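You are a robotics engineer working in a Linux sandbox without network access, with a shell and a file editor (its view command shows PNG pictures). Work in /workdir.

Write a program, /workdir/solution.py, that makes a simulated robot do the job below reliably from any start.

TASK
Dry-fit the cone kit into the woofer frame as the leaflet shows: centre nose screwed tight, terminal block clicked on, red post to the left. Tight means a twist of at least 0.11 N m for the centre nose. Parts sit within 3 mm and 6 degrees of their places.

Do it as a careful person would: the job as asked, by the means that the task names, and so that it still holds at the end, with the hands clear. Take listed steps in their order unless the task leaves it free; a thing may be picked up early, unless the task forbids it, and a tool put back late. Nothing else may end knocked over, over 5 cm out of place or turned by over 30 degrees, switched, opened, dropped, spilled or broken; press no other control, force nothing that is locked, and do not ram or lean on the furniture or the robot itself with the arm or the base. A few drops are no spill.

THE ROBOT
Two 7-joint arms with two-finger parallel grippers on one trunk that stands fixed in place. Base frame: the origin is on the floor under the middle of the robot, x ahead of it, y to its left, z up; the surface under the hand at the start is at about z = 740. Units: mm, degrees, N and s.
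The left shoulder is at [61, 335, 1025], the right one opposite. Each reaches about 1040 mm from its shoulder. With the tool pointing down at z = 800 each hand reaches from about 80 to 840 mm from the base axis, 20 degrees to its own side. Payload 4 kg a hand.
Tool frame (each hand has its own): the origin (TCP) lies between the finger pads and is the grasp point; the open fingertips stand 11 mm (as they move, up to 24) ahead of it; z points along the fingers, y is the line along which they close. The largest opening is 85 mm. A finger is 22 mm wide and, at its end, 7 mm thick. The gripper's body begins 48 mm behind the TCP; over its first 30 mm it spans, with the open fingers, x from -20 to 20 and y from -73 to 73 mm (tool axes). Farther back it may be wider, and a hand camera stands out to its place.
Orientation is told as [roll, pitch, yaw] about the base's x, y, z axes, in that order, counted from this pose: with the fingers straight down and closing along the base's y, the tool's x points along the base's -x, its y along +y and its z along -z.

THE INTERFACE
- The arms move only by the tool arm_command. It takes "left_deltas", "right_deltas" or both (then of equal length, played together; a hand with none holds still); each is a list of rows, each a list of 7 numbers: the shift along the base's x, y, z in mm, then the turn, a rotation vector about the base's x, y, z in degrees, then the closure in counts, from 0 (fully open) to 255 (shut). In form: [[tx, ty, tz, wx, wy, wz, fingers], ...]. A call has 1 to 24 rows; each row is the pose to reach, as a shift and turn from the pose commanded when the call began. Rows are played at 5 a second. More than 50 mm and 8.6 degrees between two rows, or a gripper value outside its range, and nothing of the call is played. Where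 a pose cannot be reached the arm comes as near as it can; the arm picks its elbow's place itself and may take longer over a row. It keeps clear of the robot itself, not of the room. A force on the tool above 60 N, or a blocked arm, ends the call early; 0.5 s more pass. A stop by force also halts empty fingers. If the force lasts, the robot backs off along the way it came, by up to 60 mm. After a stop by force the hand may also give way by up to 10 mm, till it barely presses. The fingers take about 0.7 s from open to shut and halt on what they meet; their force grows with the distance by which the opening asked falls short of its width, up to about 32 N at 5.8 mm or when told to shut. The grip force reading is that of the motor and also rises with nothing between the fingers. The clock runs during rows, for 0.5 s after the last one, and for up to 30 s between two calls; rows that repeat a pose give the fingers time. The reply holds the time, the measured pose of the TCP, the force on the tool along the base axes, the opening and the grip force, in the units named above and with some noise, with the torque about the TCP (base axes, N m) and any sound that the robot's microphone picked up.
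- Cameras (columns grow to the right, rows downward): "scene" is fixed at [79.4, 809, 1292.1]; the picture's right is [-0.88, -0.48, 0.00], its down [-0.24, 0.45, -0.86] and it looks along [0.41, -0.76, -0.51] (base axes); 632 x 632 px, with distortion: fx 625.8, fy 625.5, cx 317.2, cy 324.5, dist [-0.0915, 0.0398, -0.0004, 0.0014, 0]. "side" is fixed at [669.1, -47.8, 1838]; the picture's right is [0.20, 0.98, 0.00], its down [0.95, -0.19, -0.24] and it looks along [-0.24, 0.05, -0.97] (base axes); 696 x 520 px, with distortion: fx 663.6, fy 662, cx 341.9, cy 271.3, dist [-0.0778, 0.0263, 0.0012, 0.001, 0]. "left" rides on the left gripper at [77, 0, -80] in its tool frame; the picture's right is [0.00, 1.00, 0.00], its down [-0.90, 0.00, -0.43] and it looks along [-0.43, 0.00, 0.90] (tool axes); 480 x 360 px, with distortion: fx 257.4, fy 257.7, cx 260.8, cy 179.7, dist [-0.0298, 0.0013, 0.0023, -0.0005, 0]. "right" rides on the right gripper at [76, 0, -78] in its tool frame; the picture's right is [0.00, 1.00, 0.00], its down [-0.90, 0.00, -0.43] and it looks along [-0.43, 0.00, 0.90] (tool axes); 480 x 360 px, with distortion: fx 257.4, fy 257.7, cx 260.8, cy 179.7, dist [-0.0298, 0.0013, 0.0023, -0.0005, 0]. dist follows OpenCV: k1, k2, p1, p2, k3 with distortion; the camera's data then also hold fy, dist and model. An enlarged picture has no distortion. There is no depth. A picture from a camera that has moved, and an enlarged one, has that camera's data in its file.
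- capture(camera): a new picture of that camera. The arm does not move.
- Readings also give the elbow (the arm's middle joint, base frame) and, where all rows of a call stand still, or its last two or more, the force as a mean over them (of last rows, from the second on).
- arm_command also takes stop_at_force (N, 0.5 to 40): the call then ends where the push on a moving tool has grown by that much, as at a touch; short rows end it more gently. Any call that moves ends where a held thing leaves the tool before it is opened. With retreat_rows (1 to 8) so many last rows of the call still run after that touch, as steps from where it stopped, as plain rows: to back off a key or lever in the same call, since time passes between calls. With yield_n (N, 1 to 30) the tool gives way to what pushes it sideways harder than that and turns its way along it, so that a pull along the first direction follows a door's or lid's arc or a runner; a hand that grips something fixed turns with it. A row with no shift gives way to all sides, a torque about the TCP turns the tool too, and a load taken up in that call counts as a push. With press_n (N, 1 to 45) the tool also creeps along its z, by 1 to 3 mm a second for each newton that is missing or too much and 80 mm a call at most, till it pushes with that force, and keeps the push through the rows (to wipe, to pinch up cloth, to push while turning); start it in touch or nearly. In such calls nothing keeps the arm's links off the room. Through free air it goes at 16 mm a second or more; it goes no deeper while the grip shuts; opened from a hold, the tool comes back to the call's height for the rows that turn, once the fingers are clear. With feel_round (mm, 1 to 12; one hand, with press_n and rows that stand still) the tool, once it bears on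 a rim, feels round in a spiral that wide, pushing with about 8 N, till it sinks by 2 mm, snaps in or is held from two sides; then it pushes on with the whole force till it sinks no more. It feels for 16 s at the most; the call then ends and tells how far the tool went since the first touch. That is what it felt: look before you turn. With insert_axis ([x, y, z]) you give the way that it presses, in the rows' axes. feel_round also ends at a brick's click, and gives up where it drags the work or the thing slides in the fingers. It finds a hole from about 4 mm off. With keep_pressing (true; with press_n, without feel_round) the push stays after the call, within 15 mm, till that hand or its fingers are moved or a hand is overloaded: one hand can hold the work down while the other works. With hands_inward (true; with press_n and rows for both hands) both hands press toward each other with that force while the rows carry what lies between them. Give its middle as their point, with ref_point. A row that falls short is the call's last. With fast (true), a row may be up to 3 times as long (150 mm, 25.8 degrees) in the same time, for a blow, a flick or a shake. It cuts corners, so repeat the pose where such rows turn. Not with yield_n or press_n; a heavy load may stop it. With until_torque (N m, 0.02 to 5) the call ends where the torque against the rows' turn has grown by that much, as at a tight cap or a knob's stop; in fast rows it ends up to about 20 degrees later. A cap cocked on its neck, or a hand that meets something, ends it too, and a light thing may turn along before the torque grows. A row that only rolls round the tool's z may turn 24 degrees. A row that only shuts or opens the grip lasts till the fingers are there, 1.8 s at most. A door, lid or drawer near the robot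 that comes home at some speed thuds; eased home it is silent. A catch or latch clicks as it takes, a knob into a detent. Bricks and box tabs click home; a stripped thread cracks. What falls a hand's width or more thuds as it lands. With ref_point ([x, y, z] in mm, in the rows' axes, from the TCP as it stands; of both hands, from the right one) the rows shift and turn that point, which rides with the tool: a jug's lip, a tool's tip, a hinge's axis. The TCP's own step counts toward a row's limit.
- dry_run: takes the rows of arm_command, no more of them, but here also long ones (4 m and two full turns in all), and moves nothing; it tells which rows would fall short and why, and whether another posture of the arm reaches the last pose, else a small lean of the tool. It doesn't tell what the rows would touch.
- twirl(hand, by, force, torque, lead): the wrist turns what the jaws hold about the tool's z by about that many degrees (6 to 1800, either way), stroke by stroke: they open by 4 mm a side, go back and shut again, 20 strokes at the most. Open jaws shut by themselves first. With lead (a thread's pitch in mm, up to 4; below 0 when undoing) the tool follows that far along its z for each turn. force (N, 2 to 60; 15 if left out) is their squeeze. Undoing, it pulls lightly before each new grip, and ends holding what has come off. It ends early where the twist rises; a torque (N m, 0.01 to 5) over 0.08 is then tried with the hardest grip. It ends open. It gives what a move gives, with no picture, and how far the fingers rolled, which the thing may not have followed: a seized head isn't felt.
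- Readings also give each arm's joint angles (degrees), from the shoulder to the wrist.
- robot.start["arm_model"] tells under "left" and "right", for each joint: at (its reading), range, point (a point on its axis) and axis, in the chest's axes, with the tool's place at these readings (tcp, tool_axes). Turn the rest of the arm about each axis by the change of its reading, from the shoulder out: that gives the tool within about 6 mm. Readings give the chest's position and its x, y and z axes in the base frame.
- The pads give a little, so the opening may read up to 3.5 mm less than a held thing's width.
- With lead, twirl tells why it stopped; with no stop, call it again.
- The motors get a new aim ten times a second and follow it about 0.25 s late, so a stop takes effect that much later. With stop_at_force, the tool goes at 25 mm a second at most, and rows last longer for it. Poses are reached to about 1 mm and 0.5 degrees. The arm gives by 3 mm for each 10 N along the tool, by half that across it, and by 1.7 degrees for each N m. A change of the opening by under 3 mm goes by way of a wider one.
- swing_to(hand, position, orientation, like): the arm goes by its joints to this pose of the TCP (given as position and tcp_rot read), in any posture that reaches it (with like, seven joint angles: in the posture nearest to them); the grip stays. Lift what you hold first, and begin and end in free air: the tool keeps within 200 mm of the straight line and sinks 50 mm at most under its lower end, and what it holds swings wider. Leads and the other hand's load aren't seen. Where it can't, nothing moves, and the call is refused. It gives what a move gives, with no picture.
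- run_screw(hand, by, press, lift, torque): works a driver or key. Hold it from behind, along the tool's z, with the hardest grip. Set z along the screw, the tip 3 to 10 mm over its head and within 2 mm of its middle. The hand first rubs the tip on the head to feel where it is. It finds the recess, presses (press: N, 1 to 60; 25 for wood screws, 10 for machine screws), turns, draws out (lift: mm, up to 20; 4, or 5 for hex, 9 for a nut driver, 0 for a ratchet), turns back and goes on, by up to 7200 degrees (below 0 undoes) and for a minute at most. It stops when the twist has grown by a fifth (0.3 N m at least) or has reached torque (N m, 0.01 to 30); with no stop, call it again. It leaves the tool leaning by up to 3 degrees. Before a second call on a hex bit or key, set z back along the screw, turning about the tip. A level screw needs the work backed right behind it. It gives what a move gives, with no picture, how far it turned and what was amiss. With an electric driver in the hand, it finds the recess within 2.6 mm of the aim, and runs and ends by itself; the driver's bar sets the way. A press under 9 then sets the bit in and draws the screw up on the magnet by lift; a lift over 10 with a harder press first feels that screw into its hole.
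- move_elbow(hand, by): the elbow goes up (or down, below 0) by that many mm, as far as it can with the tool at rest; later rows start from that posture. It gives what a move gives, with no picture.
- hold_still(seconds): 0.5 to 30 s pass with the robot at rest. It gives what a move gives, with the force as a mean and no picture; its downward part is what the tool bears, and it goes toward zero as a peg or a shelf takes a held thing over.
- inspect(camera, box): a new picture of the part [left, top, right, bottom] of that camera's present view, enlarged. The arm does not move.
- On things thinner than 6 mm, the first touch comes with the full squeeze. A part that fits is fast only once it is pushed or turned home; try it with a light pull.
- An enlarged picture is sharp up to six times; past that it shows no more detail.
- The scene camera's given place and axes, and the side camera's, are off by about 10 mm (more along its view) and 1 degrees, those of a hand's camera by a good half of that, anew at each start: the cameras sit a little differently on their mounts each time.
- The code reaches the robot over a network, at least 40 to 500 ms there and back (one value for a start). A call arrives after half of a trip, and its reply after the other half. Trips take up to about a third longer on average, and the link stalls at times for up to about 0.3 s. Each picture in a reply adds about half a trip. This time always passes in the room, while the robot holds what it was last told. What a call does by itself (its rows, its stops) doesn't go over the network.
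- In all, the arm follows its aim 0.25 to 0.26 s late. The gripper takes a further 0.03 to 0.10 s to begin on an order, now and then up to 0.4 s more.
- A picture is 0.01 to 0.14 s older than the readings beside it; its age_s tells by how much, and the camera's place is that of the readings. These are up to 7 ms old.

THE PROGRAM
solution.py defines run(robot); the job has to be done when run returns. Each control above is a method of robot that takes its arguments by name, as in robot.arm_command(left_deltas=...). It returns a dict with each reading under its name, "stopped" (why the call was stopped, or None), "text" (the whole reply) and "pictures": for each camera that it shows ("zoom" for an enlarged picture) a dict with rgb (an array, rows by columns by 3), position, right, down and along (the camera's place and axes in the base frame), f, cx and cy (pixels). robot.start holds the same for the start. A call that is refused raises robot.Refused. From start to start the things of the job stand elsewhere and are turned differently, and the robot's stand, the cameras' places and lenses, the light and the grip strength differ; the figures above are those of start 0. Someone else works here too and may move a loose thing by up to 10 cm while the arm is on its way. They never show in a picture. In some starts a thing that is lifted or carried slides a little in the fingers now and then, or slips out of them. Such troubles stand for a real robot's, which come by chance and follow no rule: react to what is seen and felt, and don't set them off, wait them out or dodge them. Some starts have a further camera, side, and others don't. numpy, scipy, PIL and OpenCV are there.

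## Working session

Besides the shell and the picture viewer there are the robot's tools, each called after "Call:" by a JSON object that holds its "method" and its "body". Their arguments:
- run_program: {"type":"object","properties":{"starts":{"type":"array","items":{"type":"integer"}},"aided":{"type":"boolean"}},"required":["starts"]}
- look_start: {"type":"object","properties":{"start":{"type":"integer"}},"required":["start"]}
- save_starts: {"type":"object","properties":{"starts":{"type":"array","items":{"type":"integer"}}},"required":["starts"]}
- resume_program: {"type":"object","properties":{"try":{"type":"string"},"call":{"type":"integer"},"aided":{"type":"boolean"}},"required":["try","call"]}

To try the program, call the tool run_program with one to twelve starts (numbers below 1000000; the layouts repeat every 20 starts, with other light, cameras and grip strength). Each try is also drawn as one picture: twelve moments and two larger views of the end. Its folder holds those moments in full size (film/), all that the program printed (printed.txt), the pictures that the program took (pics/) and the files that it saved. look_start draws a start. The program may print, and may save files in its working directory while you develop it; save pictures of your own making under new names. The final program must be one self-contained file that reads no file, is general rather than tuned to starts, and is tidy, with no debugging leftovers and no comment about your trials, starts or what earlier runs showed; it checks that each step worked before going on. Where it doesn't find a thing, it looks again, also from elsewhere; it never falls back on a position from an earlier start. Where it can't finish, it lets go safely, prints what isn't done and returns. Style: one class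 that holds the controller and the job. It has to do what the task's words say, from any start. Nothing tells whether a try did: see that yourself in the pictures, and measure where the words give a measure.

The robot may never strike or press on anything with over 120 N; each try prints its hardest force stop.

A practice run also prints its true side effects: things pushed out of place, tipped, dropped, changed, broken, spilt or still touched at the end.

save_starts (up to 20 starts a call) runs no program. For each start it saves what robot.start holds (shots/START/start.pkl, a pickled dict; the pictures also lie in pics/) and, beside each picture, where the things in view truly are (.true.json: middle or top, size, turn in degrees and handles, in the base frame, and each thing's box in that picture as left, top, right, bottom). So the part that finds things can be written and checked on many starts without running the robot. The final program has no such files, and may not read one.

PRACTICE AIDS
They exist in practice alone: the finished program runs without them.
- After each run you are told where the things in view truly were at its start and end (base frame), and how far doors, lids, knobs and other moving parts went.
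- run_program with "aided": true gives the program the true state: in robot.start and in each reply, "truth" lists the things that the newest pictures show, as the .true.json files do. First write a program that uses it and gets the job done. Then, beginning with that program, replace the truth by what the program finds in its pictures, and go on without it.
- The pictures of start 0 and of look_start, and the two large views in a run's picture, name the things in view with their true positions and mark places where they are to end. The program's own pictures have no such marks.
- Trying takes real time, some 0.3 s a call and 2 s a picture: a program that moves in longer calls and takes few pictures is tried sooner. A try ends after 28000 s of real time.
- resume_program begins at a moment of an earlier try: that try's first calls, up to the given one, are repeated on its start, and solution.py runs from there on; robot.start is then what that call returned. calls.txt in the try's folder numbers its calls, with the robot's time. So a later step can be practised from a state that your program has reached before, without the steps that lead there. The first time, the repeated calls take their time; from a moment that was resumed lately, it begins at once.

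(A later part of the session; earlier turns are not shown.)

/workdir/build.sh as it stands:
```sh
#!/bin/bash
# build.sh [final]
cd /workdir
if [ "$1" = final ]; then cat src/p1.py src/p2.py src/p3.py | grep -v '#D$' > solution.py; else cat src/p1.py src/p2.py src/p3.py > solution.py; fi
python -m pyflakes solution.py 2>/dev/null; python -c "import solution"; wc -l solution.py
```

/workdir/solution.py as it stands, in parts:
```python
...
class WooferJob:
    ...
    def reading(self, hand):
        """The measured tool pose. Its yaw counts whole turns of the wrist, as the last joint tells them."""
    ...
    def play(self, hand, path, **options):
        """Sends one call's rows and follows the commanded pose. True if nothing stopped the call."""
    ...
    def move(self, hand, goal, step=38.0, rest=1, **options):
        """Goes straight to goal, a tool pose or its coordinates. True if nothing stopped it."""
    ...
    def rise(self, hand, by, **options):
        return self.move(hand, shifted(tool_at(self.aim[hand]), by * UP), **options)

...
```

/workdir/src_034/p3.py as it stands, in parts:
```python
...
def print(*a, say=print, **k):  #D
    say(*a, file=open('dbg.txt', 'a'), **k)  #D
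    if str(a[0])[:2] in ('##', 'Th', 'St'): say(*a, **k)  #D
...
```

```bash
cd /workdir; sed -n 760,1040p src/p3.py
```

```text
        part, grips = self.load.part, [np.linalg.inv(self.load.pose)]
        self.opening[hand] = part.width - GENTLE
        if is_fallen(part) and part.name == ARC.name:
            grips = [part.righted @ grips[0]]
        elif is_fallen(part):
            facing_top = grips[0][0, 0] > 0
            regrip = grip_pose(part, 180, 55 - tilt_of(part.righted)) if facing_top else grip_pose(part, 0, 55)
            grips += [regrip, part.righted @ regrip]
        spot = self.free_spot(hand, grips)
        tools = [spot @ grip for grip in grips]
        print('   set down', spot[:3, 3].round(), yaw_of(spot).round(), [coordinates(g, 0).round() for g in grips], self.state['t'])  #D
        landed = self.travel(hand, shifted(tools[0], 15 * UP), rest=0) and self.touch_down(hand, tools[0])
        if landed and len(tools) > 1:
            self.move(hand, shifted(tools[1], 5 * UP), step=5, rest=0)
            self.move(hand, tools[1], step=2.5, stop_at_force=4)
            if self.grip(hand, part, spot) and self.rise(hand, 35, step=15, rest=0):
                self.move(hand, shifted(tools[2], 22 * UP))
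                self.touch_down(hand, tools[2])
        left_at = self.reading(hand)[:3]
        if not self.load:
            self.move(hand, self.tool(hand) @ pose_of([0, 0, -30]), step=8, rest=0)
        self.let_go(hand)
        if len(tools) > 1:
            self.restore_posture(hand)
        return left_at

    # ------------------------------------------------------------ fitting

    def places_for(self, part):
        """The poses, in the frame's axes, that are still free for this part."""
        if part is ARC:
            slots = [pose_of(ARC_MIDDLE * heading(angle) + ARC.seat * UP, angle) for angle in (0.0, 90.0, 180.0, 270.0)]
            return [slot for slot in slots if not any(np.allclose(slot, item.pose) for item in self.fitted)]
        if part is BLOCK:
            return [pose_of([-PIN_RADIUS, 0, BLOCK.seat])]
        return [pose_of([0, 0, NOSE_TIGHT_Z if part is NOSE else part.seat])]

    def tool_for(self, hand, place, height):
        """The tool pose that holds the load over its place, with its foot that high above the table."""
        return shifted(self.frame[hand] @ place, (height - place[2, 3]) * UP) @ np.linalg.inv(self.load.pose)

    def load_at(self, hand, place):
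        """Where the load's foot is, in the axes of its place."""
        return (np.linalg.inv(self.frame[hand] @ place) @ self.tool(hand) @ self.load.pose)[:3, 3]

    def foot_height(self, hand):
        return (self.tool(hand) @ self.load.pose)[2, 3] - self.frame[hand][2, 3]

    def best_place(self, hand):
        """The place that the hand brings its load to most easily; None if it can't, holding it as it does."""
        part, obstacles = self.load.part, np.vstack([self.fixtures, np.zeros(3)])
        turns = range(0, 360, 15) if part.closing is None else [0]
        places = [place @ pose_of([0, 0, 0], turn) for place in self.places_for(part) for turn in turns]
        tools = [self.tool_for(hand, place, part.entry) for place in places]
        merits = [self.merit(hand, tool, self.outline_of_hand(hand), obstacles) - 20 * self.lean_for(hand, tool)
                  for tool in tools]
        best = int(np.argmax(merits))
        return places[best] if merits[best] > -10 and self.load.pose[2, 2] < -np.cos(np.radians(7)) else None

    def find_way_in(self, hand, place):
        """Starts the load into its place. Where it meets an edge it is lifted and tried at the likeliest other spot.

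        The block is pressed at each try, until it clicks. True if the load has gone in.
        """
        part, self.sounds = self.load.part, ""
        spots = np.stack(np.meshgrid(*[np.arange(-3.5, 3.6, 0.25)] * 2, [0.0]), -1)[:, :, 0]
        belief = np.exp(-0.5 * (norm(spots) / 1.3) ** 2)
        for _ in range(12):
            chance = gaussian_filter(belief, 2.6 * part.play, mode="constant")
            goal = place @ pose_of(spots[np.unravel_index(chance.argmax(), chance.shape)])
            self.settle(hand, self.tool_for(hand, goal, part.entry + 2.5))
            self.move(hand, self.tool_for(hand, goal, max(part.inside - 2, part.seat - 3)), step=1.2, stop_at_force=2)
            print('   probe', (np.linalg.inv(place) @ goal)[:2, 3].round(1), self.load_offset(hand, place), self.state[hand + '_width'], self.sounds)  #D
            if part is BLOCK and self.holding(hand):
                self.play(hand, [self.aim[hand]] * 6, press_n=10)
                print('   press', round(self.foot_height(hand), 1), self.sounds)  #D
            if not self.holding(hand):
                return False
            if self.foot_height(hand) < part.inside or part is BLOCK and "snap" in self.sounds:
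                return part is not BLOCK or "snap" in self.sounds
            belief[norm((spots - self.load_at(hand, place))[..., :2]) < part.play] *= 0.15
        return False

    def slide_home(self, hand, place):
        """Lowers a round part along the centre post. True if it rests at the height of its seat."""
        part = self.load.part
        start = min(part.seat + 7, part.inside - 1)
        for attempt in range(4):
            if self.foot_height(hand) > start + 3:
                self.move(hand, self.tool_for(hand, place, start), step=5, rest=0, stop_at_force=4)
            if self.holding(hand):
                self.settle(hand, self.tool_for(hand, place, start))
                self.move(hand, self.tool_for(hand, place, part.seat - 4), step=1.5, stop_at_force=2.5 + 1.5 * attempt)
            print('   lower', self.load_offset(hand, place), self.state[hand + '_width'], self.sounds)  #D
            if not self.holding(hand) or self.foot_height(hand) < part.seat + 1.8:
                break
        return self.holding(hand) and self.foot_height(hand) < part.seat + 2.8

    def ease_into_place(self, hand, place):
        """Sets an arc, which has play in the rim, to the middle of its place. True if it is still held."""
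        self.settle(hand, self.tool_for(hand, place, ARC.seat + 1.2))
        print('   eased', self.load_offset(hand, place), self.state[hand + '_contact_force'])  #D
        return self.holding(hand)

    def load_offset(self, hand, place):  #D
        o = np.linalg.inv(self.frame[hand] @ place) @ self.tool(hand) @ self.load.pose  #D
        return [*o[:2, 3].round(1).tolist(), round(float(yaw_of(o)), 1), round(float(self.foot_height(hand)), 1)]  #D

    def twirl(self, hand, by):
        """Turns the nose on its thread. Gives how far the fingers rolled."""
        self.accept(self.robot.twirl(hand=hand, by=by, force=20, torque=0.14, lead=np.sign(by) * THREAD_PITCH))
        self.aim[hand], self.opening[hand] = self.reading(hand), self.state[hand + "_width"]
        print('   twirl', self.state['t'], self.state['fingers rolled'], self.aim[hand].round(1), round(self.foot_height(hand), 1), self.state['stopped'])  #D
        return abs(self.state["fingers rolled"])

    def screw_tight(self, hand):
        """Turns the nose down its thread and tightens it. False if it jammed at the start and was undone."""
        def on_axis(yaw):
            foot = max(NOSE.seat - THREAD_PITCH * rolled / 360, NOSE_TIGHT_Z)
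            return np.array([*apply(self.frame[hand], (foot + NOSE.tips + tip_reach(NOSE.width)) * UP), yaw, 0, 0])

        rolled = 0.0
        if abs(self.load.pose[0, 3]) > 1.5:
            self.set_fingers(hand, NOSE.width + 8)
            self.move(hand, on_axis(self.aim[hand][3]), step=5)
        for _ in range(8):
            rolled += self.twirl(hand, 720)
            if self.state["stopped"] and rolled > 0.8 * THREAD_TURNS * 360:
                break
            self.move(hand, on_axis(self.aim[hand][3]))
        easy = self.easy_yaw(hand, self.aim[hand][:3])
        self.move(hand, on_axis(easy + np.clip(self.aim[hand][3] - easy, -110, 140)))
        if rolled < 0.8 * THREAD_TURNS * 360:
            self.twirl(hand, -min(rolled + 180, 1800))
            self.squeeze(hand, FIRM)
            return False
        self.set_fingers(hand, 0)
        self.play(hand, [self.aim[hand]] * 4, press_n=8)
        for _ in range(3):
            before = self.aim[hand][3]  #D
            self.play(hand, [self.aim[hand] - [0, 0, 0, 0.5 * min(row, 18), 0, 0] for row in range(1, 25)],
                      until_torque=NOSE_TORQUE)
            print('   tighten', round(self.aim[hand][3] - before, 1), self.state[hand + '_moment'], self.state[hand + '_width'], round(self.foot_height(hand), 1), (self.state['stopped'] or '')[:70], self.sounds)  #D
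            if "torque grew" in (self.state["stopped"] or "") or self.state[hand + "_moment"][2] > NOSE_TORQUE_ENOUGH:
                self.play(hand, [self.aim[hand] - [0, 0, 0, 1.2, 0, 0]] * 2)        # let go under a forward twist
                print('   last twist', self.state[hand + '_moment'])  #D
                return True
        self.let_go(hand)
        raise RuntimeError("the centre nose does not get tight")

    def insert(self, hand, place):
        """Carries the load over its place and fits it. False if it is lost, has slid or won't go in."""
        part = self.load.part
        return (self.travel(hand, self.tool_for(hand, place, part.entry + 14)) and self.squeeze(hand, FIRM)
                and self.measure_load(hand) and self.measure_frame(hand)
                and self.move(hand, self.tool_for(hand, place, part.entry + 2.5), step=4, rest=0, stop_at_force=3)
                and self.find_way_in(hand, place)
                and (part.closing is not None or self.slide_home(hand, place))
                and (part is not ARC or self.ease_into_place(hand, place))
                and (part is not NOSE or self.screw_tight(hand)))

    def withdraw(self, hand):
        """Draws the load clear of the frame: out from under the treble cone, and up. False if it is stuck or lost."""
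        outward = (self.tool(hand) - self.frame[hand])[:3, 3] * [1, 1, 0]
        if self.holding(hand) and 20 < norm(outward) < 55 and self.has_fitted(TREBLE):
            self.move(hand, shifted(self.tool(hand), 14 * outward / norm(outward) + 11 * UP), step=3, stop_at_force=4)
        by = POST_Z + 14 - self.foot_height(hand) if self.holding(hand) else 0
        return (by < 3 or self.rise(hand, by, step=4, rest=0, stop_at_force=7)) and self.holding(hand)

    def choose(self, part):
        """Of the loose parts of this kind, the one that is easiest to pick up."""
        def ease(item):
            hand = self.hand_for(item.pose[:3, 3])
            return min(self.best_grip(hand, item)[1], 15) + 3 * (hand == self.hand) + 100 * self.is_perched(item)

        items = [item for item in self.loose if item.part.name == part.name]
        if not items:
            raise RuntimeError(f"the {part.name} was not found")
        return max(items, key=ease)

    def has_fitted(self, part):
        return any(item.part is part for item in self.fitted)

    def press_treble(self, hand):
        """Presses all round on the rim of the treble cone, which has been knocked askew under the nose."""
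        opening = 2 * TREBLE.radius - 10
        middle = apply(self.frame[hand], (TREBLE.seat + TREBLE.height + tip_reach(opening)) * UP)
        for turn in (-60, 0, 60):
            tool, self.opening[hand] = tool_pose(middle, self.easy_yaw(hand, middle) + turn), opening
            if self.travel(hand, shifted(tool, 12 * UP), rest=0):
                self.move(hand, shifted(tool, -2 * UP), step=1.5, stop_at_force=3)
            print('   pressed', (self.reading(hand)[:3] - middle).round(1), self.state[hand + '_contact_force'], bool(self.state['stopped']))  #D
            self.let_go(hand)

    def mend(self):
        """Checks the fitted parts that show, and puts right those that have been knocked out of their places."""
        uppermost = [item for item in self.fitted if item.part in SELF_SEATING][-1:]
        for item in self.astray(uppermost + [item for item in self.fitted if item.part in (ARC, BLOCK)]):
            print('## mend', item.part.name)  #D
            if item.part is TREBLE and self.has_fitted(NOSE):
                self.press_treble(self.hand)
            else:
                self.forget(item)
                self.fit_part(item.part, [self.frame[self.hand][:3, 3]])

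    def fit_part(self, part, spots=()):
        """One step of the leaflet, begun anew when the part has been moved, has slipped or won't go in."""
        disturbed = False
        for _ in range(14):
            self.search(part, spots)
            if disturbed and not self.missing(part) and not any(map(self.is_perched, self.loose)):
                self.mend()
                self.search(part, spots)
                disturbed = False
            item = self.choose(part)
            hand = self.hand_for(item.pose[:3, 3])
            self.take_turn(hand)
            if self.is_hemmed_in(hand, item):
                spots = [self.drag_clear(hand, item)]
                self.forget(item)
                continue
            picked, spots = self.pick(hand, item), [item.pose[:3, 3]]
            self.forget(item)
            place = self.best_place(hand) if picked and item.part is part and not self.is_perched(item) else None
            done = place is not None and self.insert(hand, place)
            on_frame = place is not None or self.is_perched(item)
            disturbed |= on_frame
            if picked and not done and (not on_frame or self.withdraw(hand)):
                spots = [self.set_down(hand), *spots]
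                self.truths(part.name, 'MOVED')  #D
                continue
            stuck = picked and not done and self.holding(hand)
            self.let_go(hand)
            spots.append(self.reading(hand)[:3])
            if place is not None and (done or part in SELF_SEATING or stuck and part is BLOCK):
                self.fitted.append(thing(part, place))
                seated = not self.astray(self.fitted[-1:])
                self.truths(part.name, (done, seated))  #D
                if seated:
                    return
                self.fitted.pop()
            else: self.truths(part.name, 'MISSED')  #D
        raise RuntimeError(f"the {part.name} could not be fitted")

    def picno(self, tag=''):  #D
        h = self.hand  #D
        self.log = getattr(self, 'log', []) + [dict(tag=tag, n=self.zooms, hand=h, tool=self.tool(h), width=self.state[h + '_width'], mount=self.mount[h], balance=self.balance[h], frame=self.frame[h], load=self.load and (self.load.part.name, self.load.pose), fitted=[(i.part.name, i.pose) for i in self.fitted])]  #D
        __import__('pickle').dump(self.log, open('log.pkl', 'wb'))  #D
        return '#%d' % self.zooms  #D

    def truths(self, name, tag):  #D
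        good = tag == (True, True)  #D
        r = self.state if good or 'truth' not in self.robot.start else self.robot.capture(camera='scene')  #D
        f = self.frame[self.hand][:2, 3]  #D
        print('   =>', tag if isinstance(tag, str) else tuple(map(bool, tag)), self.state['t'], [(t['name'][:6], *map(int, t['centre']), int(t['yaw']), t['tilt']) for t in r.get('truth', []) if t['name'] == name and (not good or norm(t['centre'][:2] - f) < 110)], np.round(self.ext))  #D

    def run(self):
        try:
            self.get_bearings()
            for part in STEPS:
                self.fit_part(part)
            self.mend()
            print("The woofer is dry-fitted.")
        except (RuntimeError, self.robot.Refused) as trouble:
            left = [part.name for part in STEPS]
            for item in self.fitted:
                left.remove(item.part.name)
            print(f"Stopped: {trouble}. Not done: {', '.join(left)}.")
        if self.load and self.withdraw(self.hand):
            self.set_down(self.hand)
        if self.frame:
            self.let_go(self.hand)
            self.park(self.hand)


def run(robot):
    WooferJob(robot).run()
```

```bash
cd /workdir; cat src/p2.py
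```

```text
# ---------------------------------------------------------------- the frame, the leaflet and the kit

RIM_RADIUS, RIM_Z, POST_Z = 79.0, 78.0, 84.0
PIN_RADIUS, TAB_Z = 96.0, 71.5
ARC_INNER, ARC_OUTER, ARC_HALF_ANGLE, ARC_HEIGHT = 64.2, 75.7, 42.0, 9.6
ARC_MIDDLE = (ARC_INNER + ARC_OUTER) / 2
LEAFLET_HALF_WIDTH, LEAFLET_SLOPE = 210.0, np.array([193.0, 0.0, 265.0])


def frame_shape(empty):
    """The frame, with its tab toward -x."""
    corners = [(-80, 16.8, TAB_Z), (-105, 16.8, TAB_Z), (-105, -16.8, TAB_Z), (-80, -16.8, TAB_Z)]
    edges = [ring(RIM_RADIUS, z, WARM, side, (-165, 165), count=160) for z, side in ((RIM_Z, -1), (73, 1))]
    for start, end in zip(corners, corners[1:]):
        edges += [line(start, end, WARM, -1, 16), line(start - 2 * UP, end - 2 * UP, WARM, 1, 16)]
    for angle in range(0, 360, 60) if empty else ():
        window = (angle + 11, angle + 49)
        edges += [ring(63.15, 71, -WARM, -1, window, count=14), ring(63.15, 73.3, -WARM, 1, window, count=14)]
    return shape(edges)


def on_arc(angle, radius=ARC_MIDDLE, z=0.0):
    """A point of a gasket. It bulges toward +x, and its origin is under the middle of its strip."""
    return heading(angle) * radius + [-ARC_MIDDLE, 0, z]


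def arc_shape():
    edges, span, middle = [], (-ARC_HALF_ANGLE + 1, ARC_HALF_ANGLE - 1), (-ARC_MIDDLE, 0)
    for z, side in ((ARC_HEIGHT, -1), (0, 1)):
        edges += [ring(ARC_OUTER, z, -ORANGE, side, span, middle, 30),
                  ring(ARC_INNER, z, ORANGE, -side, span, middle, 30)]
        for angle, radii in ((ARC_HALF_ANGLE, (ARC_OUTER, ARC_INNER)), (-ARC_HALF_ANGLE, (ARC_INNER, ARC_OUTER))):
            edges.append(line(*(on_arc(angle, radius, z) for radius in radii), -ORANGE, side, 14))
    return shape(edges)


def edgewise_arc_shape(upper, lower):
    """A gasket as it shows when it stands on edge, with the radii of its upper and lower side."""
    angles, across = np.linspace(-ARC_HALF_ANGLE + 1, ARC_HALF_ANGLE - 1, 30), np.linspace(1, ARC_HEIGHT - 1, 12)
    flanks = [edge(on_arc(angles, radius, z), heading(angles + 90), outward, -ORANGE, side)
              for radius, side in ((upper, -1), (lower, 1)) for z, outward in ((0, -UP), (ARC_HEIGHT, UP))]
    ends = [edge(on_arc(end * ARC_HALF_ANGLE, ARC_OUTER) + across[:, None] * UP, UP, [0, end, 0], -ORANGE)
            for end in (1, -1)]
    return shape(flanks + ends)


def block_shape():
    """The terminal block, with its red post toward +y."""
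    edges = []
    for z, post_z, side in ((15.6, 20.3, -1), (0, 16.3, 1)):
        corners = [(7.8, -15.7, z), (7.8, 15.7, z), (-7.8, 15.7, z), (-7.8, -15.7, z), (7.8, -15.7, z)]
        edges += [line(start, end, LIGHT, side) for start, end in zip(corners, corners[1:])]
        edges += [ring(4.5, post_z, -RED, side, middle=(0, 8), count=36),
                  ring(4.5, post_z, -LIGHT, side, middle=(0, -8), count=36)]
    return shape(edges)


def kit_part(name, model, body, colour, area, **measures):
    """A part: its edge model, points on its surface, the test for its colour and its area seen from above.

    Among the measures, width is what the fingers grip, tips their height over the foot and spare their
    extra opening. closing, for a part that is not round, is the bearing along which they close.
    entry, inside and seat are the foot's heights where it meets the work, where it has surely gone in and
    where it rests; play is how far off it still goes in, and leeway how far off it may be seen when fitted.
    holds are further places to grip it at. trust weighs its model against others, and ends are two patches
    of which the first is the redder.
    """
    defaults = {"closing": None, "play": 0.8, "leeway": 3.2, "holds": (), "trust": 1.0, "ends": (), "righted": None,
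                "tint": colour, "fitted_model": model, "height": body[:, 2].max(), "radius": norm(body[:, :2]).max()}
    return SimpleNamespace(name=name, model=model, body=body, colour=colour, area=area, **{**defaults, **measures})


def resting(part, hold, yaw, pitch):
    """The pose of a part on the table when turned by yaw and tipped toward +x, with the point hold over the origin."""
    turned = pose_of([0, 0, 0], pitch=pitch) @ pose_of([0, 0, -hold], yaw)
    return shifted(turned, -apply(turned, part.body)[:, 2].min() * UP)


def fallen(part, model, hold, area, width, ends=(), yaw=0.0, pitch=90.0, trust=0.9):
    """A part that has fallen over. Its origin is under the point hold mm from its foot.

    righted is its pose when tipped back about that point, far enough for it to settle on its next face.
    """
    rest = resting(part, hold, yaw, pitch)
    return kit_part(part.name, placed(model, rest), apply(rest, part.body), part.colour, area, width=width, tips=3,
                    spare=16, closing=90, trust=trust, tint=part.tint, ends=[apply(rest, end) for end in ends],
                    holds=[pose_of([shift, 0, 0]) for shift in (-14, -7, 7, 14)],
                    righted=resting(part, hold, yaw, max(pitch - 77, 0)) @ np.linalg.inv(rest))


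def edgewise_arc(pitch, upper, lower):
    """A gasket that stands on edge. righted holds it at a lean from which it falls flat."""
    rest = resting(ARC, ARC_HEIGHT / 2, 0, pitch)
    holds = [pose_of(apply(rest, on_arc(angle, z=ARC_HEIGHT / 2)) - 5 * UP) for angle in (-34.0, -20.0, 20.0, 34.0)]
    return kit_part(ARC.name, placed(edgewise_arc_shape(upper, lower), rest), apply(rest, ARC.body), ARC.colour,
                    (600, 2400), width=ARC_HEIGHT + 0.6, tips=3, spare=14, closing=0, trust=0.95, holds=holds,
                    righted=pose_of(13 * UP, pitch=33))


def is_fallen(part):
    return part.righted is not None


EMPTY_FRAME, FRAME, ARC_SHAPE = frame_shape(True), frame_shape(False), arc_shape()
FRAME_BODY = np.vstack([revolved([(RIM_RADIUS, RIM_Z), (RIM_RADIUS, 70), (60, 50), (45, 30), (45, 10)]),
                        revolved([(11, 55), (11, 70), (4, POST_Z)]), cuboid((-105, -17, 70), (-79, 17, 78))])
COIL_BODY = revolved([(13.9, 0), (13.9, 12), (13.3, 35), (13.3, 46), (13.3, 57.3)])
NOSE_BODY = revolved([(11.3, 0), (11.3, 23), (10.6, 28), (8.6, 33), (5.2, 38), (1.4, 41)])
TREBLE_BODY = revolved([(15.3, 0), (15.3, 10), (26, 20.4)])
BLOCK_BOX = cuboid((-7.8, -15.7, 0), (7.8, 15.7, 15.6))
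RED_POST, WHITE_POST = (revolved([(4.5, 15.6), (4.5, 20.3)]) + [0, side, 0] for side in (8, -8))

COIL = kit_part(
    "voice coil", shape([ring(11.9, 57.3, LIGHT)], [(COIL_BODY, -ORANGE)]), COIL_BODY, "orange", (400, 2400),
    fitted_model=shape([ring(11.3, 57.3, WARM), ring(13.3, 57.3, -WARM, -1)]),
    width=26.1, tips=34, spare=16, entry=71, inside=66, seat=12)
SPIDER = kit_part(
    "spider ring", shape([ring(14.3, 11.6, LIGHT), ring(16.5, 11.6, -LIGHT)],
                         [(revolved([(36, 0), (36, 2.4)]), -ORANGE)]),
    revolved([(36, 0), (36, 2.4), (16.5, 11.6)]), "yellow", (1800, 5500),
    width=32.6, tips=5, spare=14, entry=70, inside=66, seat=36)
WOOFER = kit_part(
    "woofer cone", shape([], [(revolved([(71.8, 25.6), (71.8, 27.1)]), LIGHT)]),
    revolved([(16.3, 0), (72, 25), (72, 26.5), (58, 30)]), "black", (9000, 21000),
    width=32.8, tips=10.5, spare=7, entry=70, inside=66, seat=48)
TREBLE = kit_part(
    "treble cone", shape([ring(26.0, 20.4, -LIGHT), ring(14.1, 10, LIGHT)]), TREBLE_BODY, "cream", (900, 4200),
    fitted_model=shape([ring(26.0, 20.4, -LIGHT)]), tint="table",
    width=50.6, tips=9, spare=16, entry=70, inside=67, seat=64, leeway=2.4)
NOSE = kit_part(
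    "centre nose", shape([], [(NOSE_BODY, ANY)]), NOSE_BODY, "grey", (90, 1100),
    width=22.4, tips=15, spare=16, entry=84, inside=81, seat=78.2)
ARC = kit_part(
    "gasket arc", ARC_SHAPE, ARC_SHAPE.edges[:, :3], "orange", (800, 2400),
    holds=[pose_of(on_arc(angle), angle) for angle in (-24.0, -12.0, 12.0, 24.0)],
    width=13, tips=4.8, spare=14, closing=0, entry=78, inside=76.3, seat=75, play=1.6, leeway=2.1)
BLOCK = kit_part(
    "terminal block", block_shape(), np.vstack([BLOCK_BOX, RED_POST[::6], WHITE_POST[::6]]), "red and black",
    (300, 1300), width=31.9, tips=4.5, spare=14, closing=90, entry=78, inside=73, seat=71.3)
NOSE_TIGHT_Z = 72.0

STEPS = [COIL, SPIDER, WOOFER, TREBLE, NOSE, ARC, ARC, ARC, ARC, BLOCK]
KIT = {part.name: part for part in STEPS}
WINDING = heading(np.linspace(125, 235, 24)) * 13 + 12 * UP
LYING_COIL = shape([edge(WINDING, np.cross(UP, WINDING) / 13, UP, LIGHT)],
                   [(revolved([(13.3, 0), (13.3, 12), (13, 56.4)]), -RED)])
TUMBLED_BLOCK = shape([], [(BLOCK_BOX, LIGHT), (RED_POST, -RED), (WHITE_POST, WARM)])
FALLEN = [
    fallen(COIL, LYING_COIL, 29, (900, 2600), COIL.width, (WINDING - 6 * UP, WINDING + 38 * UP)),
    fallen(NOSE, NOSE.model, 15.5, (90, 1300), NOSE.width),
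    fallen(TREBLE, shape([], [(TREBLE_BODY, ANY)]), 20, (500, 3500), TREBLE.width, pitch=62),
    *(fallen(BLOCK, TUMBLED_BLOCK, 10, (200, 1300), width, (RED_POST, WHITE_POST), yaw)
      for width, yaw in ((BLOCK.width, 0), (BLOCK.width, 180), (15.9, 90), (15.9, 270))),
    fallen(BLOCK, shape([], [(BLOCK_BOX, LIGHT)]), 8, (300, 1300), BLOCK.width, pitch=180, trust=0.6),
    edgewise_arc(90, ARC_INNER, ARC_OUTER), edgewise_arc(-90, ARC_OUTER, ARC_INNER)]


# ---------------------------------------------------------------- finding things

def disc(radius):
    return cv2.getStructuringElement(cv2.MORPH_ELLIPSE, (2 * max(int(round(radius)), 1) + 1,) * 2)


def colour_masks(view):
    """Which pixels have the table's colour, and which that of each kind of part."""
    if view.masks is not None:
        return view.masks
    red, green, blue = np.moveaxis(np.log(view.image + 8), -1, 0)
    warm, ruddy, light = red - blue - 0.42, red - green - 0.145, green - np.log(180)
    scale = view.focal[0] / (view.pose[2, 3] - TABLE_Z)
    table = (abs(warm) < 0.15) & (abs(ruddy) < 0.1) & (light > -1.1)
    smooth = cv2.GaussianBlur(light, (0, 0), max(0.5, 0.5 * scale))
    sharp = np.hypot(*np.gradient(smooth)) * scale > 0.028
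    plain = cv2.erode(np.uint8(table), disc(4 * scale)) > 0
    masks = {
        "orange": (warm > 0.2) & (ruddy > 0.14),
        "yellow": (warm > 0.35) & (ruddy < 0.2 * warm),
        "black": (warm < -0.22) & (light < -0.4),
        "cream": cv2.morphologyEx(np.uint8(sharp & plain), cv2.MORPH_CLOSE, disc(6 * scale)),
        "grey": (cv2.GaussianBlur(warm, (0, 0), scale) < -0.1) & (light > -1.0),
        "red and black": (warm < -0.15) | (ruddy > 0.3) | (light < -1.1),
        "table": table}
    view.masks = {colour: np.uint8(mask) for colour, mask in masks.items()}
    return view.masks


def colours_at(view, pose, points):
    return sample(view.image, project(view, apply(pose, points))[None])[0].T + 4


def has_colour(view, part, pose):
    """False where an orange or dark part's pose shows nothing of that colour: the frame's edges can match a model."""
    red, green, _ = colours_at(view, pose, part.body)
    shares = {"orange": np.mean(red > 1.3 * green) / 0.06, "red and black": np.mean(green < 85) / 0.4}
    return shares.get(part.colour, 1.0) >= 1.0


def doubt(view, part, pose):
    """By how much a match counts for less because the colours don't bear it out."""
    redness = [np.log(red / green).mean() for red, green, _ in (colours_at(view, pose, end) for end in part.ends)]
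    wrong_way = np.clip(1 - (redness[0] - redness[1]) / 0.12, 0, 1) if redness else 0
    return 0.4 * wrong_way + (not has_colour(view, part, pose))


def on_level(view, pixels, z):
    """The points at height z that are seen at these pixels of a picture without distortion."""
    rays = np.append((pixels - view.centre) / view.focal, np.ones_like(pixels[..., :1]), -1) @ view.pose[:3, :3].T
    return view.pose[:3, 3] + rays * (z - view.pose[2, 3]) / rays[..., 2:]


def blobs(view, part, table_z):
    """The outlines of patches that have the part's colour and size and lie on the table."""
    masks = colour_masks(view)
    scale = view.focal[0] / (view.pose[2, 3] - table_z)
    for contour in cv2.findContours(masks[part.colour], cv2.RETR_LIST, cv2.CHAIN_APPROX_NONE)[0]:
        pixels = contour[:, 0].astype(float)
        if len(pixels) < 8 or cv2.contourArea(contour, True) > 0 or not in_picture(view, pixels).all():
            continue
        points = on_level(view, pixels, table_z + part.height / 2)
        if not part.area[0] < cv2.contourArea(np.float32(points[:, :2])) < part.area[1]:
            continue
        patch = cv2.drawContours(np.zeros_like(masks["table"]), [contour], -1, 1, -1)
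        around = cv2.dilate(patch, disc(12 * scale)) > cv2.dilate(patch, disc(4 * scale))
        if masks["table"][around].mean() > 0.55:
            yield points


def pale_discs(view, part, table_z):
    """The outlines of discs of the part's size that have the table's colour but are a little lighter."""
    middle = on_level(view, np.array(view.image.shape[1::-1]) / 2, table_z + part.height)
    colours, points, seen = plan_view(view, middle, 400, 1.5)
    table = sample(colour_masks(view)["table"], project(view, points))
    slopes = np.gradient(np.log(colours @ LIGHT + 8))
    offsets = np.meshgrid(*[np.arange(-30, 31, 1.5)] * 2, indexing="ij")
    band = abs(np.hypot(*offsets) - part.radius) < 1.2
    score = -sum(cv2.filter2D(seen * table * slope / (np.hypot(*slopes) + 0.02), -1, band * offset / band.sum())
                 for slope, offset in zip(slopes, offsets)) / part.radius
    for spot in points[(score > 0.3) & (score == cv2.dilate(score, disc(15)))]:
        yield spot + part.radius * heading(np.arange(0, 360, 30.0))


def find_parts(view, part, table_z):
    """The parts of that kind that rest on the table in this view, as pairs of pose and quality."""
    for points in (pale_discs if part is TREBLE else blobs)(view, part, table_z):
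        middle, size, turn = cv2.minAreaRect(np.float32(points[:, :2]))
        if part.closing is None:
            starts = round_about(pose_of([*middle, table_z]), 5)
        else:
            inset = (part.body.min(0) + part.body.max(0)) / 2 * [1, 1, 0]
            turn += 90 * (size[0] > size[1])
            flips = range(0, 360, 18) if is_fallen(part) else (-15, 0, 15, 165, 180, 195)
            starts = [pose_of([*middle, table_z], turn + flip) @ pose_of(-inset) for flip in flips]
        spread = [8, 8, 0, 0, 0, 0 if part.closing is None else 10]
        fits = (fit_model([view], part.model, start, spread, (5, 3, 1.5, 0.8)) for start in starts)
        yield max(((pose, quality - doubt(view, part, pose)) for pose, quality in fits), key=lambda fit: fit[1])


def likely_poses(views, part, frame, known):
    """Poses on top of the frame at which the part covers its own colour in all views, and no more than that.

    They are drawn by chance and bred from the best. known are points on things that are accounted for.
    """
    def merit(view, mask, world, reach):
        pixels = np.float32(project(view, world))
        rim = np.take_along_axis(pixels, (ways @ pixels.swapaxes(1, 2)).argmax(2)[..., None], 1)
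        step = ways * reach * pixels_per_mm(view, top)
        return sample(mask, pixels).mean(1) + (sample(mask, rim - step) - sample(mask, rim + step)).mean(1)

    rng, middle, top = np.random.default_rng(0), part.body.mean(0), apply(frame, RIM_Z * UP)
    points, ways = rng.choice(part.body, 64, replace=False) - middle, np.float32(heading(np.arange(0, 360, 20))[:, :2])
    masks = [np.float32(colour_masks(view)[part.tint]) for view in views]
    for view, mask in zip(views, masks):
        for pixel in project(view, known):
            cv2.circle(mask, np.int32(pixel).tolist(), int(6 * pixels_per_mm(view, top)), 0, -1)
        mask[:] = cv2.GaussianBlur(mask, (0, 0), pixels_per_mm(view, top))
    limits = np.array([[-95, -95, 45, -360, -42, -42], [95, 95, 105, 360, 42, 42]])
    draws = rng.uniform(*limits, (30000, 6))
    for reach in (8, 6, 4, 3, 2, 1.5):
        turns = Rotation.from_euler("zyx", draws[:, 3:], degrees=True).as_matrix()
        world = points @ turns.swapaxes(1, 2) + (frame[:3, 3] + draws[:, :3])[:, None]
        best = draws[np.argsort(-np.minimum(*(merit(view, mask, world, reach) for view, mask in zip(views, masks))))]
        draws = (best[:200].repeat(30, 0) + reach * rng.normal(0, [0.6, 0.6, 0.9, 2, 2, 2], (6000, 6))).clip(*limits)
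    return [pose_of(frame[:3, 3] + draw[:3], roll=draw[5]) @ pose_of([0, 0, 0], pitch=draw[4])
            @ pose_of([0, 0, 0], draw[3]) @ pose_of(-middle) for draw in best[:100:5]]


def find_frame(view, middle, half, model, scales=(1.0,), yaws=range(-21, 22, 7)):
    """The frame's pose and quality. Its rim is a band that lacks the table's colour, with table round it."""
    step = 2.0
    colours, points, seen = plan_view(view, middle + RIM_Z * UP, half + 90, step)
    warm = np.log((colours[..., 0] + 8) / (colours[..., 2] + 8)) - 0.42
    table = np.where(seen, np.clip(1.6 - abs(warm) / 0.16, 0, 1), 0.5).astype(np.float32)
    radius = np.hypot(*np.meshgrid(*[np.arange(-100, 101, step)] * 2))
    best, spot = -np.inf, None
    for scale in scales:
        band, outside = ((radius > low * scale) & (radius < high * scale) for low, high in ((70, 78), (80, 87)))
        score = cv2.filter2D(table, -1, np.float32(outside / outside.sum() - band / band.sum()))
        score[abs(points - middle)[..., :2].max(-1) > half] = -1
        if score.max() > best:
            best, eye = score.max(), view.pose[:3, 3]
            spot = eye + (points[np.unravel_index(score.argmax(), score.shape)] - eye) / scale
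    spread = [5, 5, 10 * (len(scales) > 1), 0, 0, 5]
    pose, quality = best_fit([view], model, [pose_of(spot - RIM_Z * UP, yaw) for yaw in yaws], spread)
    return pose, min(quality, best + 0.2)


def find_leaflet(views, frame):
    """The pose of the middle of the leaflet's foot: a grey board behind the frame. None without one."""
    across = np.linspace(-195, 195, 14)[:, None] * [0, 1, 0]
    rising = np.linspace(0.05, 0.3, 5)[:, None] * LEAFLET_SLOPE
    inside, outside = (np.vstack([across + [margin, 0, 0], *(rising + [0, side * (LEAFLET_HALF_WIDTH - margin), 0]
                                                             for side in (1, -1))]) for margin in (6, -6))
    tables = [np.float32(colour_masks(view)["table"]) for view in views]

    def contrast(spots, yaw):
        total, count = 0.0, 1e-6
        for view, table in zip(views, tables):
            first, second = (project(view, spots[:, None] + apply(pose_of([0, 0, 0], yaw), points))
                             for points in (inside, outside))
            seen = in_picture(view, first) & in_picture(view, second)
            total, count = total + seen * (sample(table, second) - sample(table, first)), count + seen
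        return (total / count).mean(1)

    spots = cuboid(frame[:3, 3] + [100, -260, 0], frame[:3, 3] + [380, 260, 0], 6.0)
    scores = {yaw: contrast(spots, yaw) for yaw in range(-12, 13, 2)}
    yaw = max(scores, key=lambda turn: scores[turn].max())
    return pose_of(spots[scores[yaw].argmax()], yaw) if scores[yaw].max() > 0.4 else None


def calibrate(views, sightings):
    """The camera's mount and the frame's pose that explain all views of the empty frame; and the misfit left."""
    start = pose_of([*np.mean([pose[:2, 3] for pose in sightings], 0), TABLE_Z], yaw_of(sightings[0]))
    spread = np.array([6, 6, 12, 0.7, 0.7, 0.7, 30, 30, 0, 0, 0, 10])
    values = np.zeros(12)
    matches = [match_edges(view, EMPTY_FRAME, pose, 1.5) for view, pose in zip(views, sightings)]

    def residuals(trial):
        for view in views:
            view.pose = nudged(view.given, trial[:6])
        return np.concatenate([misfit(match, nudged(start, trial[6:])) for match in matches])

    for softness in (30, 3):
        values = robust_solve(residuals, values, spread, softness)
    for reach in (2, 1, 1, 1):
        residuals(values)
        matches = [match_edges(view, EMPTY_FRAME, nudged(start, values[6:]), reach) for view in views]
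        values = robust_solve(residuals, values, spread, 0.5)
    return values[:6], nudged(start, values[6:]), np.median(abs(residuals(values)))
```

```bash
cd /workdir; ls runs | tail -12; ls runs/034_start8; sed -n 60,82p runs/034_start8/dbg.txt | cut -c1-260; head -5 runs/034_start8/calls.txt | cut -c1-300
```

```text
032_start0
032_start1
032_start15
032_start7
033_start0
034_start11
034_start2
034_start4
034_start8
035_start11
035_start307
035_start316
calls.txt
dbg.txt
film.png
log.pkl
printed.txt
solution.py
   frame q0.83 [-0.1  0.5] -0.0 yaw 90 #47
   probe [0. 0.] [0.0, -0.0, -0.0, 74.9] 12.9 
   eased [-0.1, -0.3, -0.0, 75.9] [-0.5, 0.0, -0.1]
   check gasket q0.83 [-0.4  0.9] 1.0 True frame q0.69 [-0.1 -0.6] -0.0 #48
   => (True, True) 604.7 [('gasket', 491, 61, 820, -90, 0)] [-420.  150.]
   check treble q1.00 [-0.8  0.9] -0.0 True frame q0.68 [ 0.1 -0. ] -0.0 #49
   check gasket q0.83 [-0.4  1. ] 1.0 True frame q0.68 [ 0.1 -0. ] -0.0 #49
gasket arc left t 617.4 at [468. -92. 786. 160.   0.   0.] grip [  0.   0.  29. -90.   0.   0.] room 14 13 plain look q0.96 [ 0.1 -1.3] #50
   squeeze 3.0 13.0 12.0   squeeze 7.5 13.0 30.9   hand 13.0 q0.98 [-0.4  1.4] -0.0 ['true [ 0. -1. -0.] tilt 1'] #51
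   frame q0.63 [0.6 0.8] -0.0 yaw 180 #52
   probe [0. 0.] [0.2, -0.6, 0.2, 74.9] 13.0 
   eased [-0.4, 0.3, 0.2, 76.3] [0.1, 0.4, -0.1]
   check gasket q0.86 [-0.1  0.4] 0.1 True frame q0.66 [-0.7 -0.2] 0.2 #53
   => (True, True) 643.6 [('gasket', 491, 61, 820, -90, 0), ('gasket', 430, -1, 820, -180, 0)] [-420.  150.]
   no way [ 304.6 -124.1  764.2 -110.2    1.6    1. ] stopped in row 14 (right hand): the force on the tool changed by as much as was asked; the commanded pose now lies on the row's line, as far along as the tool got
   OFF right 670.4 [-0.7 -4.3 -0.2 -0.4  1.9  1. ] [-23.8, 20.1, -36.7, 74.3, 10.2, 88.0, 78.3]
   search all gasket arc [(array([283., 118.]), 0, 0.98), (array([ 304., -118.]), 0, 0.91)] #61
gasket arc right t 700.5 at [ 300. -132.  786.  -98.    0.    0.] grip [ -2.  15.  29. 102.   0.   0.] room 71 12 plain look q1.00 [2.7 1.3] #62
   squeeze 3.0 12.9 13.5   DROP gasket arc [-45.   4. 138.] 715.0
   search gasket arc [387.  50. 945.] 13 [(array([283., 118.]), -17, 0, 0.98)] #63
   perched [(0.69, -35, 2, 83, 24), (0.59, -35, 1, 83, 65), (0.5, -34, 1, 87, 46)] #65 [(61, 0, 80, 0), (0, -61, 80, 0), (-34, 1, 81, 23)]
gasket arc right t 749.8 at [ 375.   89.  860. -108.   10.   22.] grip [ -6. -28.  29.  66.   0.   0.] room 1 -30 perched short by [-0.2 -0.6  0.8]
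   squeeze 3.0 9.4 1.4   not held 9.4 1.4
1 0.9 s arm_command
2 5.6 s arm_command
3 10.7 s arm_command
4 11.6 s arm_command
5 15.5 s arm_command
```

```bash
cd /workdir; sed -n 1,59p runs/034_start8/dbg.txt | grep -n -E 'right|OFF|STOP|ELBOW|UNFL|way' | cut -c1-260; grep -n -E '^[0-9]+ 6[4-7][0-9]\.' runs/034_start8/calls.txt; cat src/x_over.py
```

```text
1:MOUNT right [-0.16, 8.03, 5.38, 0.1, -0.32, -0.21] FRAME [430.05, 60.32, 740.0] -0.04 0.263 [0.9, 0.79, 0.93, 0.77, 0.91]
32:centre nose right t 239.1 at [ 528. -216.  817.  -90.    0.    0.] grip [  0.   0.  39. -90.   0.   0.] room 89 20 plain look q0.72 [-0.3 -1. ] #34
42:   tighten -0.8 [-0.01, 0.0, 0.03] 23.1 71.6 stopped in row 4 (right hand): the torque grew by the amount asked; th 
49:gasket arc right t 486.5 at [ 420. -397.  786.  -79.    0.    0.] grip [  0.   0.  29. -90.   0.   0.] room 98 20 plain look q1.00 [1.4 0.1] #39
53:gasket arc right t 535.8 at [ 392.   94.  868. -263.    3.  -14.] grip [ -2.  15.  29. 102.   0.   0.] room 6 -10 perched short by [-0.1 -1.1  0.2]
263:263 643.6 s arm_command
264:264 643.8 s inspect
265:265 648.9 s arm_command
266:266 652.4 s arm_command
267:267 655.9 s arm_command
268:268 659.9 s arm_command
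269:269 662.2 s arm_command
270:270 663.1 s arm_command
271:271 665.6 s arm_command
272:272 667.3 s arm_command
273:273 670.4 s arm_command
274:274 671.7 s arm_command
275:275 671.9 s inspect
276:276 672.2 s inspect
277:277 675.4 s arm_command
278:278 675.5 s inspect
279:279 675.8 s inspect
280:280 678.2 s arm_command


class OverTest(WooferJob):
    def drop(self, part, rng):
        for _ in range(3):
            self.search(part, [])
            item = self.choose(part)
            hand = self.hand_for(item.pose[:3, 3])
            self.take_turn(hand)
            ok = self.pick(hand, item)
            self.forget(item)
            if ok: break
            self.let_go(hand)
        else: return []
        place = self.best_place(hand)
        tool = self.tool_for(hand, place, part.entry + 14)
        tool[2, 3] = max(tool[2, 3], self.carrying_height(hand, tool)) - (rng.random() < 0.25) * 12
        back = (item.pose - tool)[:3, 3] * [1, 1, 0]
        off = 70 * rng.random() ** 2 * back / norm(back) if part.closing is None or part is BLOCK else rng.uniform(25, 80) * heading(rng.uniform(0, 360)) - (tool[:3, 3] - self.frame[hand][:3, 3]) * [1, 1, 0]
        self.travel(hand, shifted(tool, off))
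        at = ((self.tool(hand) @ self.load.pose)[:3, 3] - self.frame[hand][:3, 3]).round()
        self.load = None
        self.set_fingers(hand, part.width + 12)
        self.play(hand, [self.aim[hand]] * 8)
        self.rise(hand, 40)
        print('   DROP', part.name, at, self.state['t'])
        return [self.reading(hand)[:3]]

    def cock(self, rng):
        hand = self.hand
        middle = apply(self.frame[hand], (TREBLE.seat + 15 + tip_reach(50)) * UP)
        tool, self.opening[hand] = tool_pose(middle, self.easy_yaw(hand, middle) + rng.uniform(-90, 90)), 64
        self.travel(hand, tool)
        self.set_fingers(hand, 46)
        self.move(hand, shifted(tool @ pose_of([0, 0, 18]) @ pose_of([0, 0, 0], pitch=9) @ pose_of([0, 0, -18]), 4 * UP), step=1, stop_at_force=4)
        self.set_fingers(hand, 62)
        self.let_go(hand)
        self.truths(TREBLE.name, 'COCKED')
        self.mend()
        self.truths(TREBLE.name, 'MENDED')

    def run(self):
        rng = np.random.default_rng(SEED + int(abs(self.robot.start['left_position'][0] * 10 + self.robot.start['right_position'][1] * 7)))
        self.get_bearings()
        try:
            for k, part in enumerate(STEPS):
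                spots = self.drop(part, rng) if k in PLAN else []
                self.fit_part(part, spots)
                if spots: self.mend()
                if part is NOSE: self.cock(rng)
            print('## ALL DONE')
        except RuntimeError as e:
            print('## FAILED', e)
        self.let_go(self.hand)
        self.park(self.hand)


PLAN, SEED = [5, 7, 9], 2


def run(robot):
    OverTest(robot).run()
```

```bash
cd /workdir; sed -n 49,59p runs/034_start8/dbg.txt | cut -c1-300; sed -n 205,245p runs/034_start8/calls.txt | tr '\n' ';'; cat runs/034_start8/printed.txt | head -20 | cut -c1-300
```

```text
gasket arc right t 486.5 at [ 420. -397.  786.  -79.    0.    0.] grip [  0.   0.  29. -90.   0.   0.] room 98 20 plain look q1.00 [1.4 0.1] #39
   squeeze 3.0 13.2 12.5   DROP gasket arc [-29.  19. 136.] 503.9
   search gasket arc [400.  79. 944.] 13 [(array([468., -92.]), -110, 0, 1.0), (array([284., 119.]), -17, 0, 0.99), (array([ 304., -118.]), 160, 0, 0.85)] #40
   perched [(0.87, -35, 19, 87, 14), (0.52, -35, 19, 86, 53), (0.83, -35, 19, 87, 75)] #42 [(-35, 19, 86, 13)]
gasket arc right t 535.8 at [ 392.   94.  868. -263.    3.  -14.] grip [ -2.  15.  29. 102.   0.   0.] room 6 -10 perched short by [-0.1 -1.1  0.2]
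   squeeze 3.0 12.9 12.9   set down [368. 293. 740.] 0.0 [array([ -1.,  13.,  29., 102.,   0.,   0.])] 541.8
   => MOVED 554.8 [('gasket', 277, 121, 745, -107, 0), ('gasket', 368, 291, 745, -90, 0), ('gasket', 471, -85, 745, 160, 0), ('gasket', 314, -120, 745, 70, 0)] [-420.  150.]
   search gasket arc [368. 302. 829.] 13 [(array([468., -92.]), -110, 0, 1.0), (array([284., 119.]), -17, 0, 0.99), (array([ 304., -118.]), 160, 0, 0.85), (array([376., 290.]), 0, 0, 1.0)] #43
   check treble q1.00 [-0.6  0.9] -0.0 True frame q0.72 [ 0.3 -0.1] -0.1 #44
gasket arc left t 578.8 at [376. 290. 786.  90.  -0.   0.] grip [ 0.  0. 29. 90.  0.  0.] room 67 20 plain look q0.97 [-0.3 -0.4] #45
   squeeze 3.0 12.9 12.4   squeeze 7.5 12.9 33.7   hand 12.9 q1.00 [ 0.4 -0.3] -0.9 ['true [-1.  0.  0.] tilt 0'] #46
205 539.6 s arm_command;206 541.8 s arm_command;207 544.9 s arm_command;208 547.3 s arm_command;209 549.1 s arm_command;210 552.6 s arm_command;211 553.7 s arm_command;212 554.8 s arm_command;213 555.0 s capture;214 558.5 s arm_command;215 561.9 s arm_command;216 564.7 s arm_command;217 564.9 s inspect;218 568.5 s arm_command;219 568.7 s inspect;220 573.7 s arm_command;221 578.8 s arm_command;222 579.0 s inspect;223 580.1 s arm_command;224 581.4 s arm_command;225 582.5 s arm_command;226 584.5 s arm_command;227 587.0 s arm_command;228 589.9 s arm_command;229 590.9 s arm_command;230 591.1 s inspect;231 591.6 s inspect;232 593.2 s arm_command;233 594.3 s arm_command;234 595.4 s arm_command;235 596.4 s arm_command;236 598.5 s arm_command;237 599.6 s arm_command;238 600.7 s arm_command;239 602.4 s arm_command;240 604.7 s arm_command;241 604.9 s inspect;242 606.6 s arm_command;243 606.8 s inspect;244 612.2 s arm_command;245 617.4 s arm_command;## ALL DONE
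```

```bash
cd /workdir; cat > src/x_short.py <<'EOF'


class ShortTest(WooferJob):
    def show(self, tag, hand='right'):
        t = self.state['text']
        keep = [l for l in t.split('\n') if not l.split(':')[0].strip().startswith(('left_', 'right_', 'chest', 't'))]
        print('##', tag, 'aim', self.aim[hand].round(), 'now', self.reading(hand).round(), '|', self.state['stopped'], '|', keep)

    def run(self):
        self.move('left', np.array([400, 420, 1010, 90, 0, 0]), rest=2)
        self.move('right', np.array([400, -100, 950, -170, 0, 0]), rest=2)
        self.move('right', np.array([368, 302, 890, -258, 0, 0]), rest=0)
        self.show('across')
        self.move('right', np.array([368, 302, 800, -258, 0, 0]), step=6, rest=0, stop_at_force=6)
        self.show('down')
        self.rise('right', 80, rest=0)
        self.show('up')
        self.move('right', np.array([400, -100, 950, -170, 0, 0]), rest=0)
        self.show('back')
        self.move('right', np.array([400, -100, 950, -170, 0, 0]), rest=2)
        self.show('rest')
        self.move('right', np.array([400, 330, 980, -258, 0, 0]), rest=0)
        self.show('near')
        self.move('right', np.array([400, -100, 950, -170, 0, 0]), rest=0)
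        self.show('back')
        self.move('right', np.array([400, -100, 950, -170, 0, 0]), rest=2)
        self.show('rest')
        self.move('right', np.array([600, -300, 1150, -170, 0, 0]), rest=2)
        a = self.aim['right']
        self.play('right', [a + [k * 30, 0, 0, 0, 0, 0] for k in range(1, 6)])
        self.show('far')
        a = self.aim['right']
        self.play('right', [a - [k * 30, 0, 0, 0, 0, 0] for k in range(1, 8)])
        self.show('back')
        a = self.aim['right']
        self.play('right', [a + [k * 10, 0, 0, 0, 0, 0] for k in range(1, 24)], stop_at_force=6)
        self.show('far force')
        a = self.aim['right']
        self.play('right', [a - [k * 30, 0, 0, 0, 0, 0] for k in range(1, 8)])
        self.show('back')


def run(robot):
    ShortTest(robot).run()
EOF
./build.sh; cat src/x_short.py >> solution.py
```

```text
1666 solution.py
```

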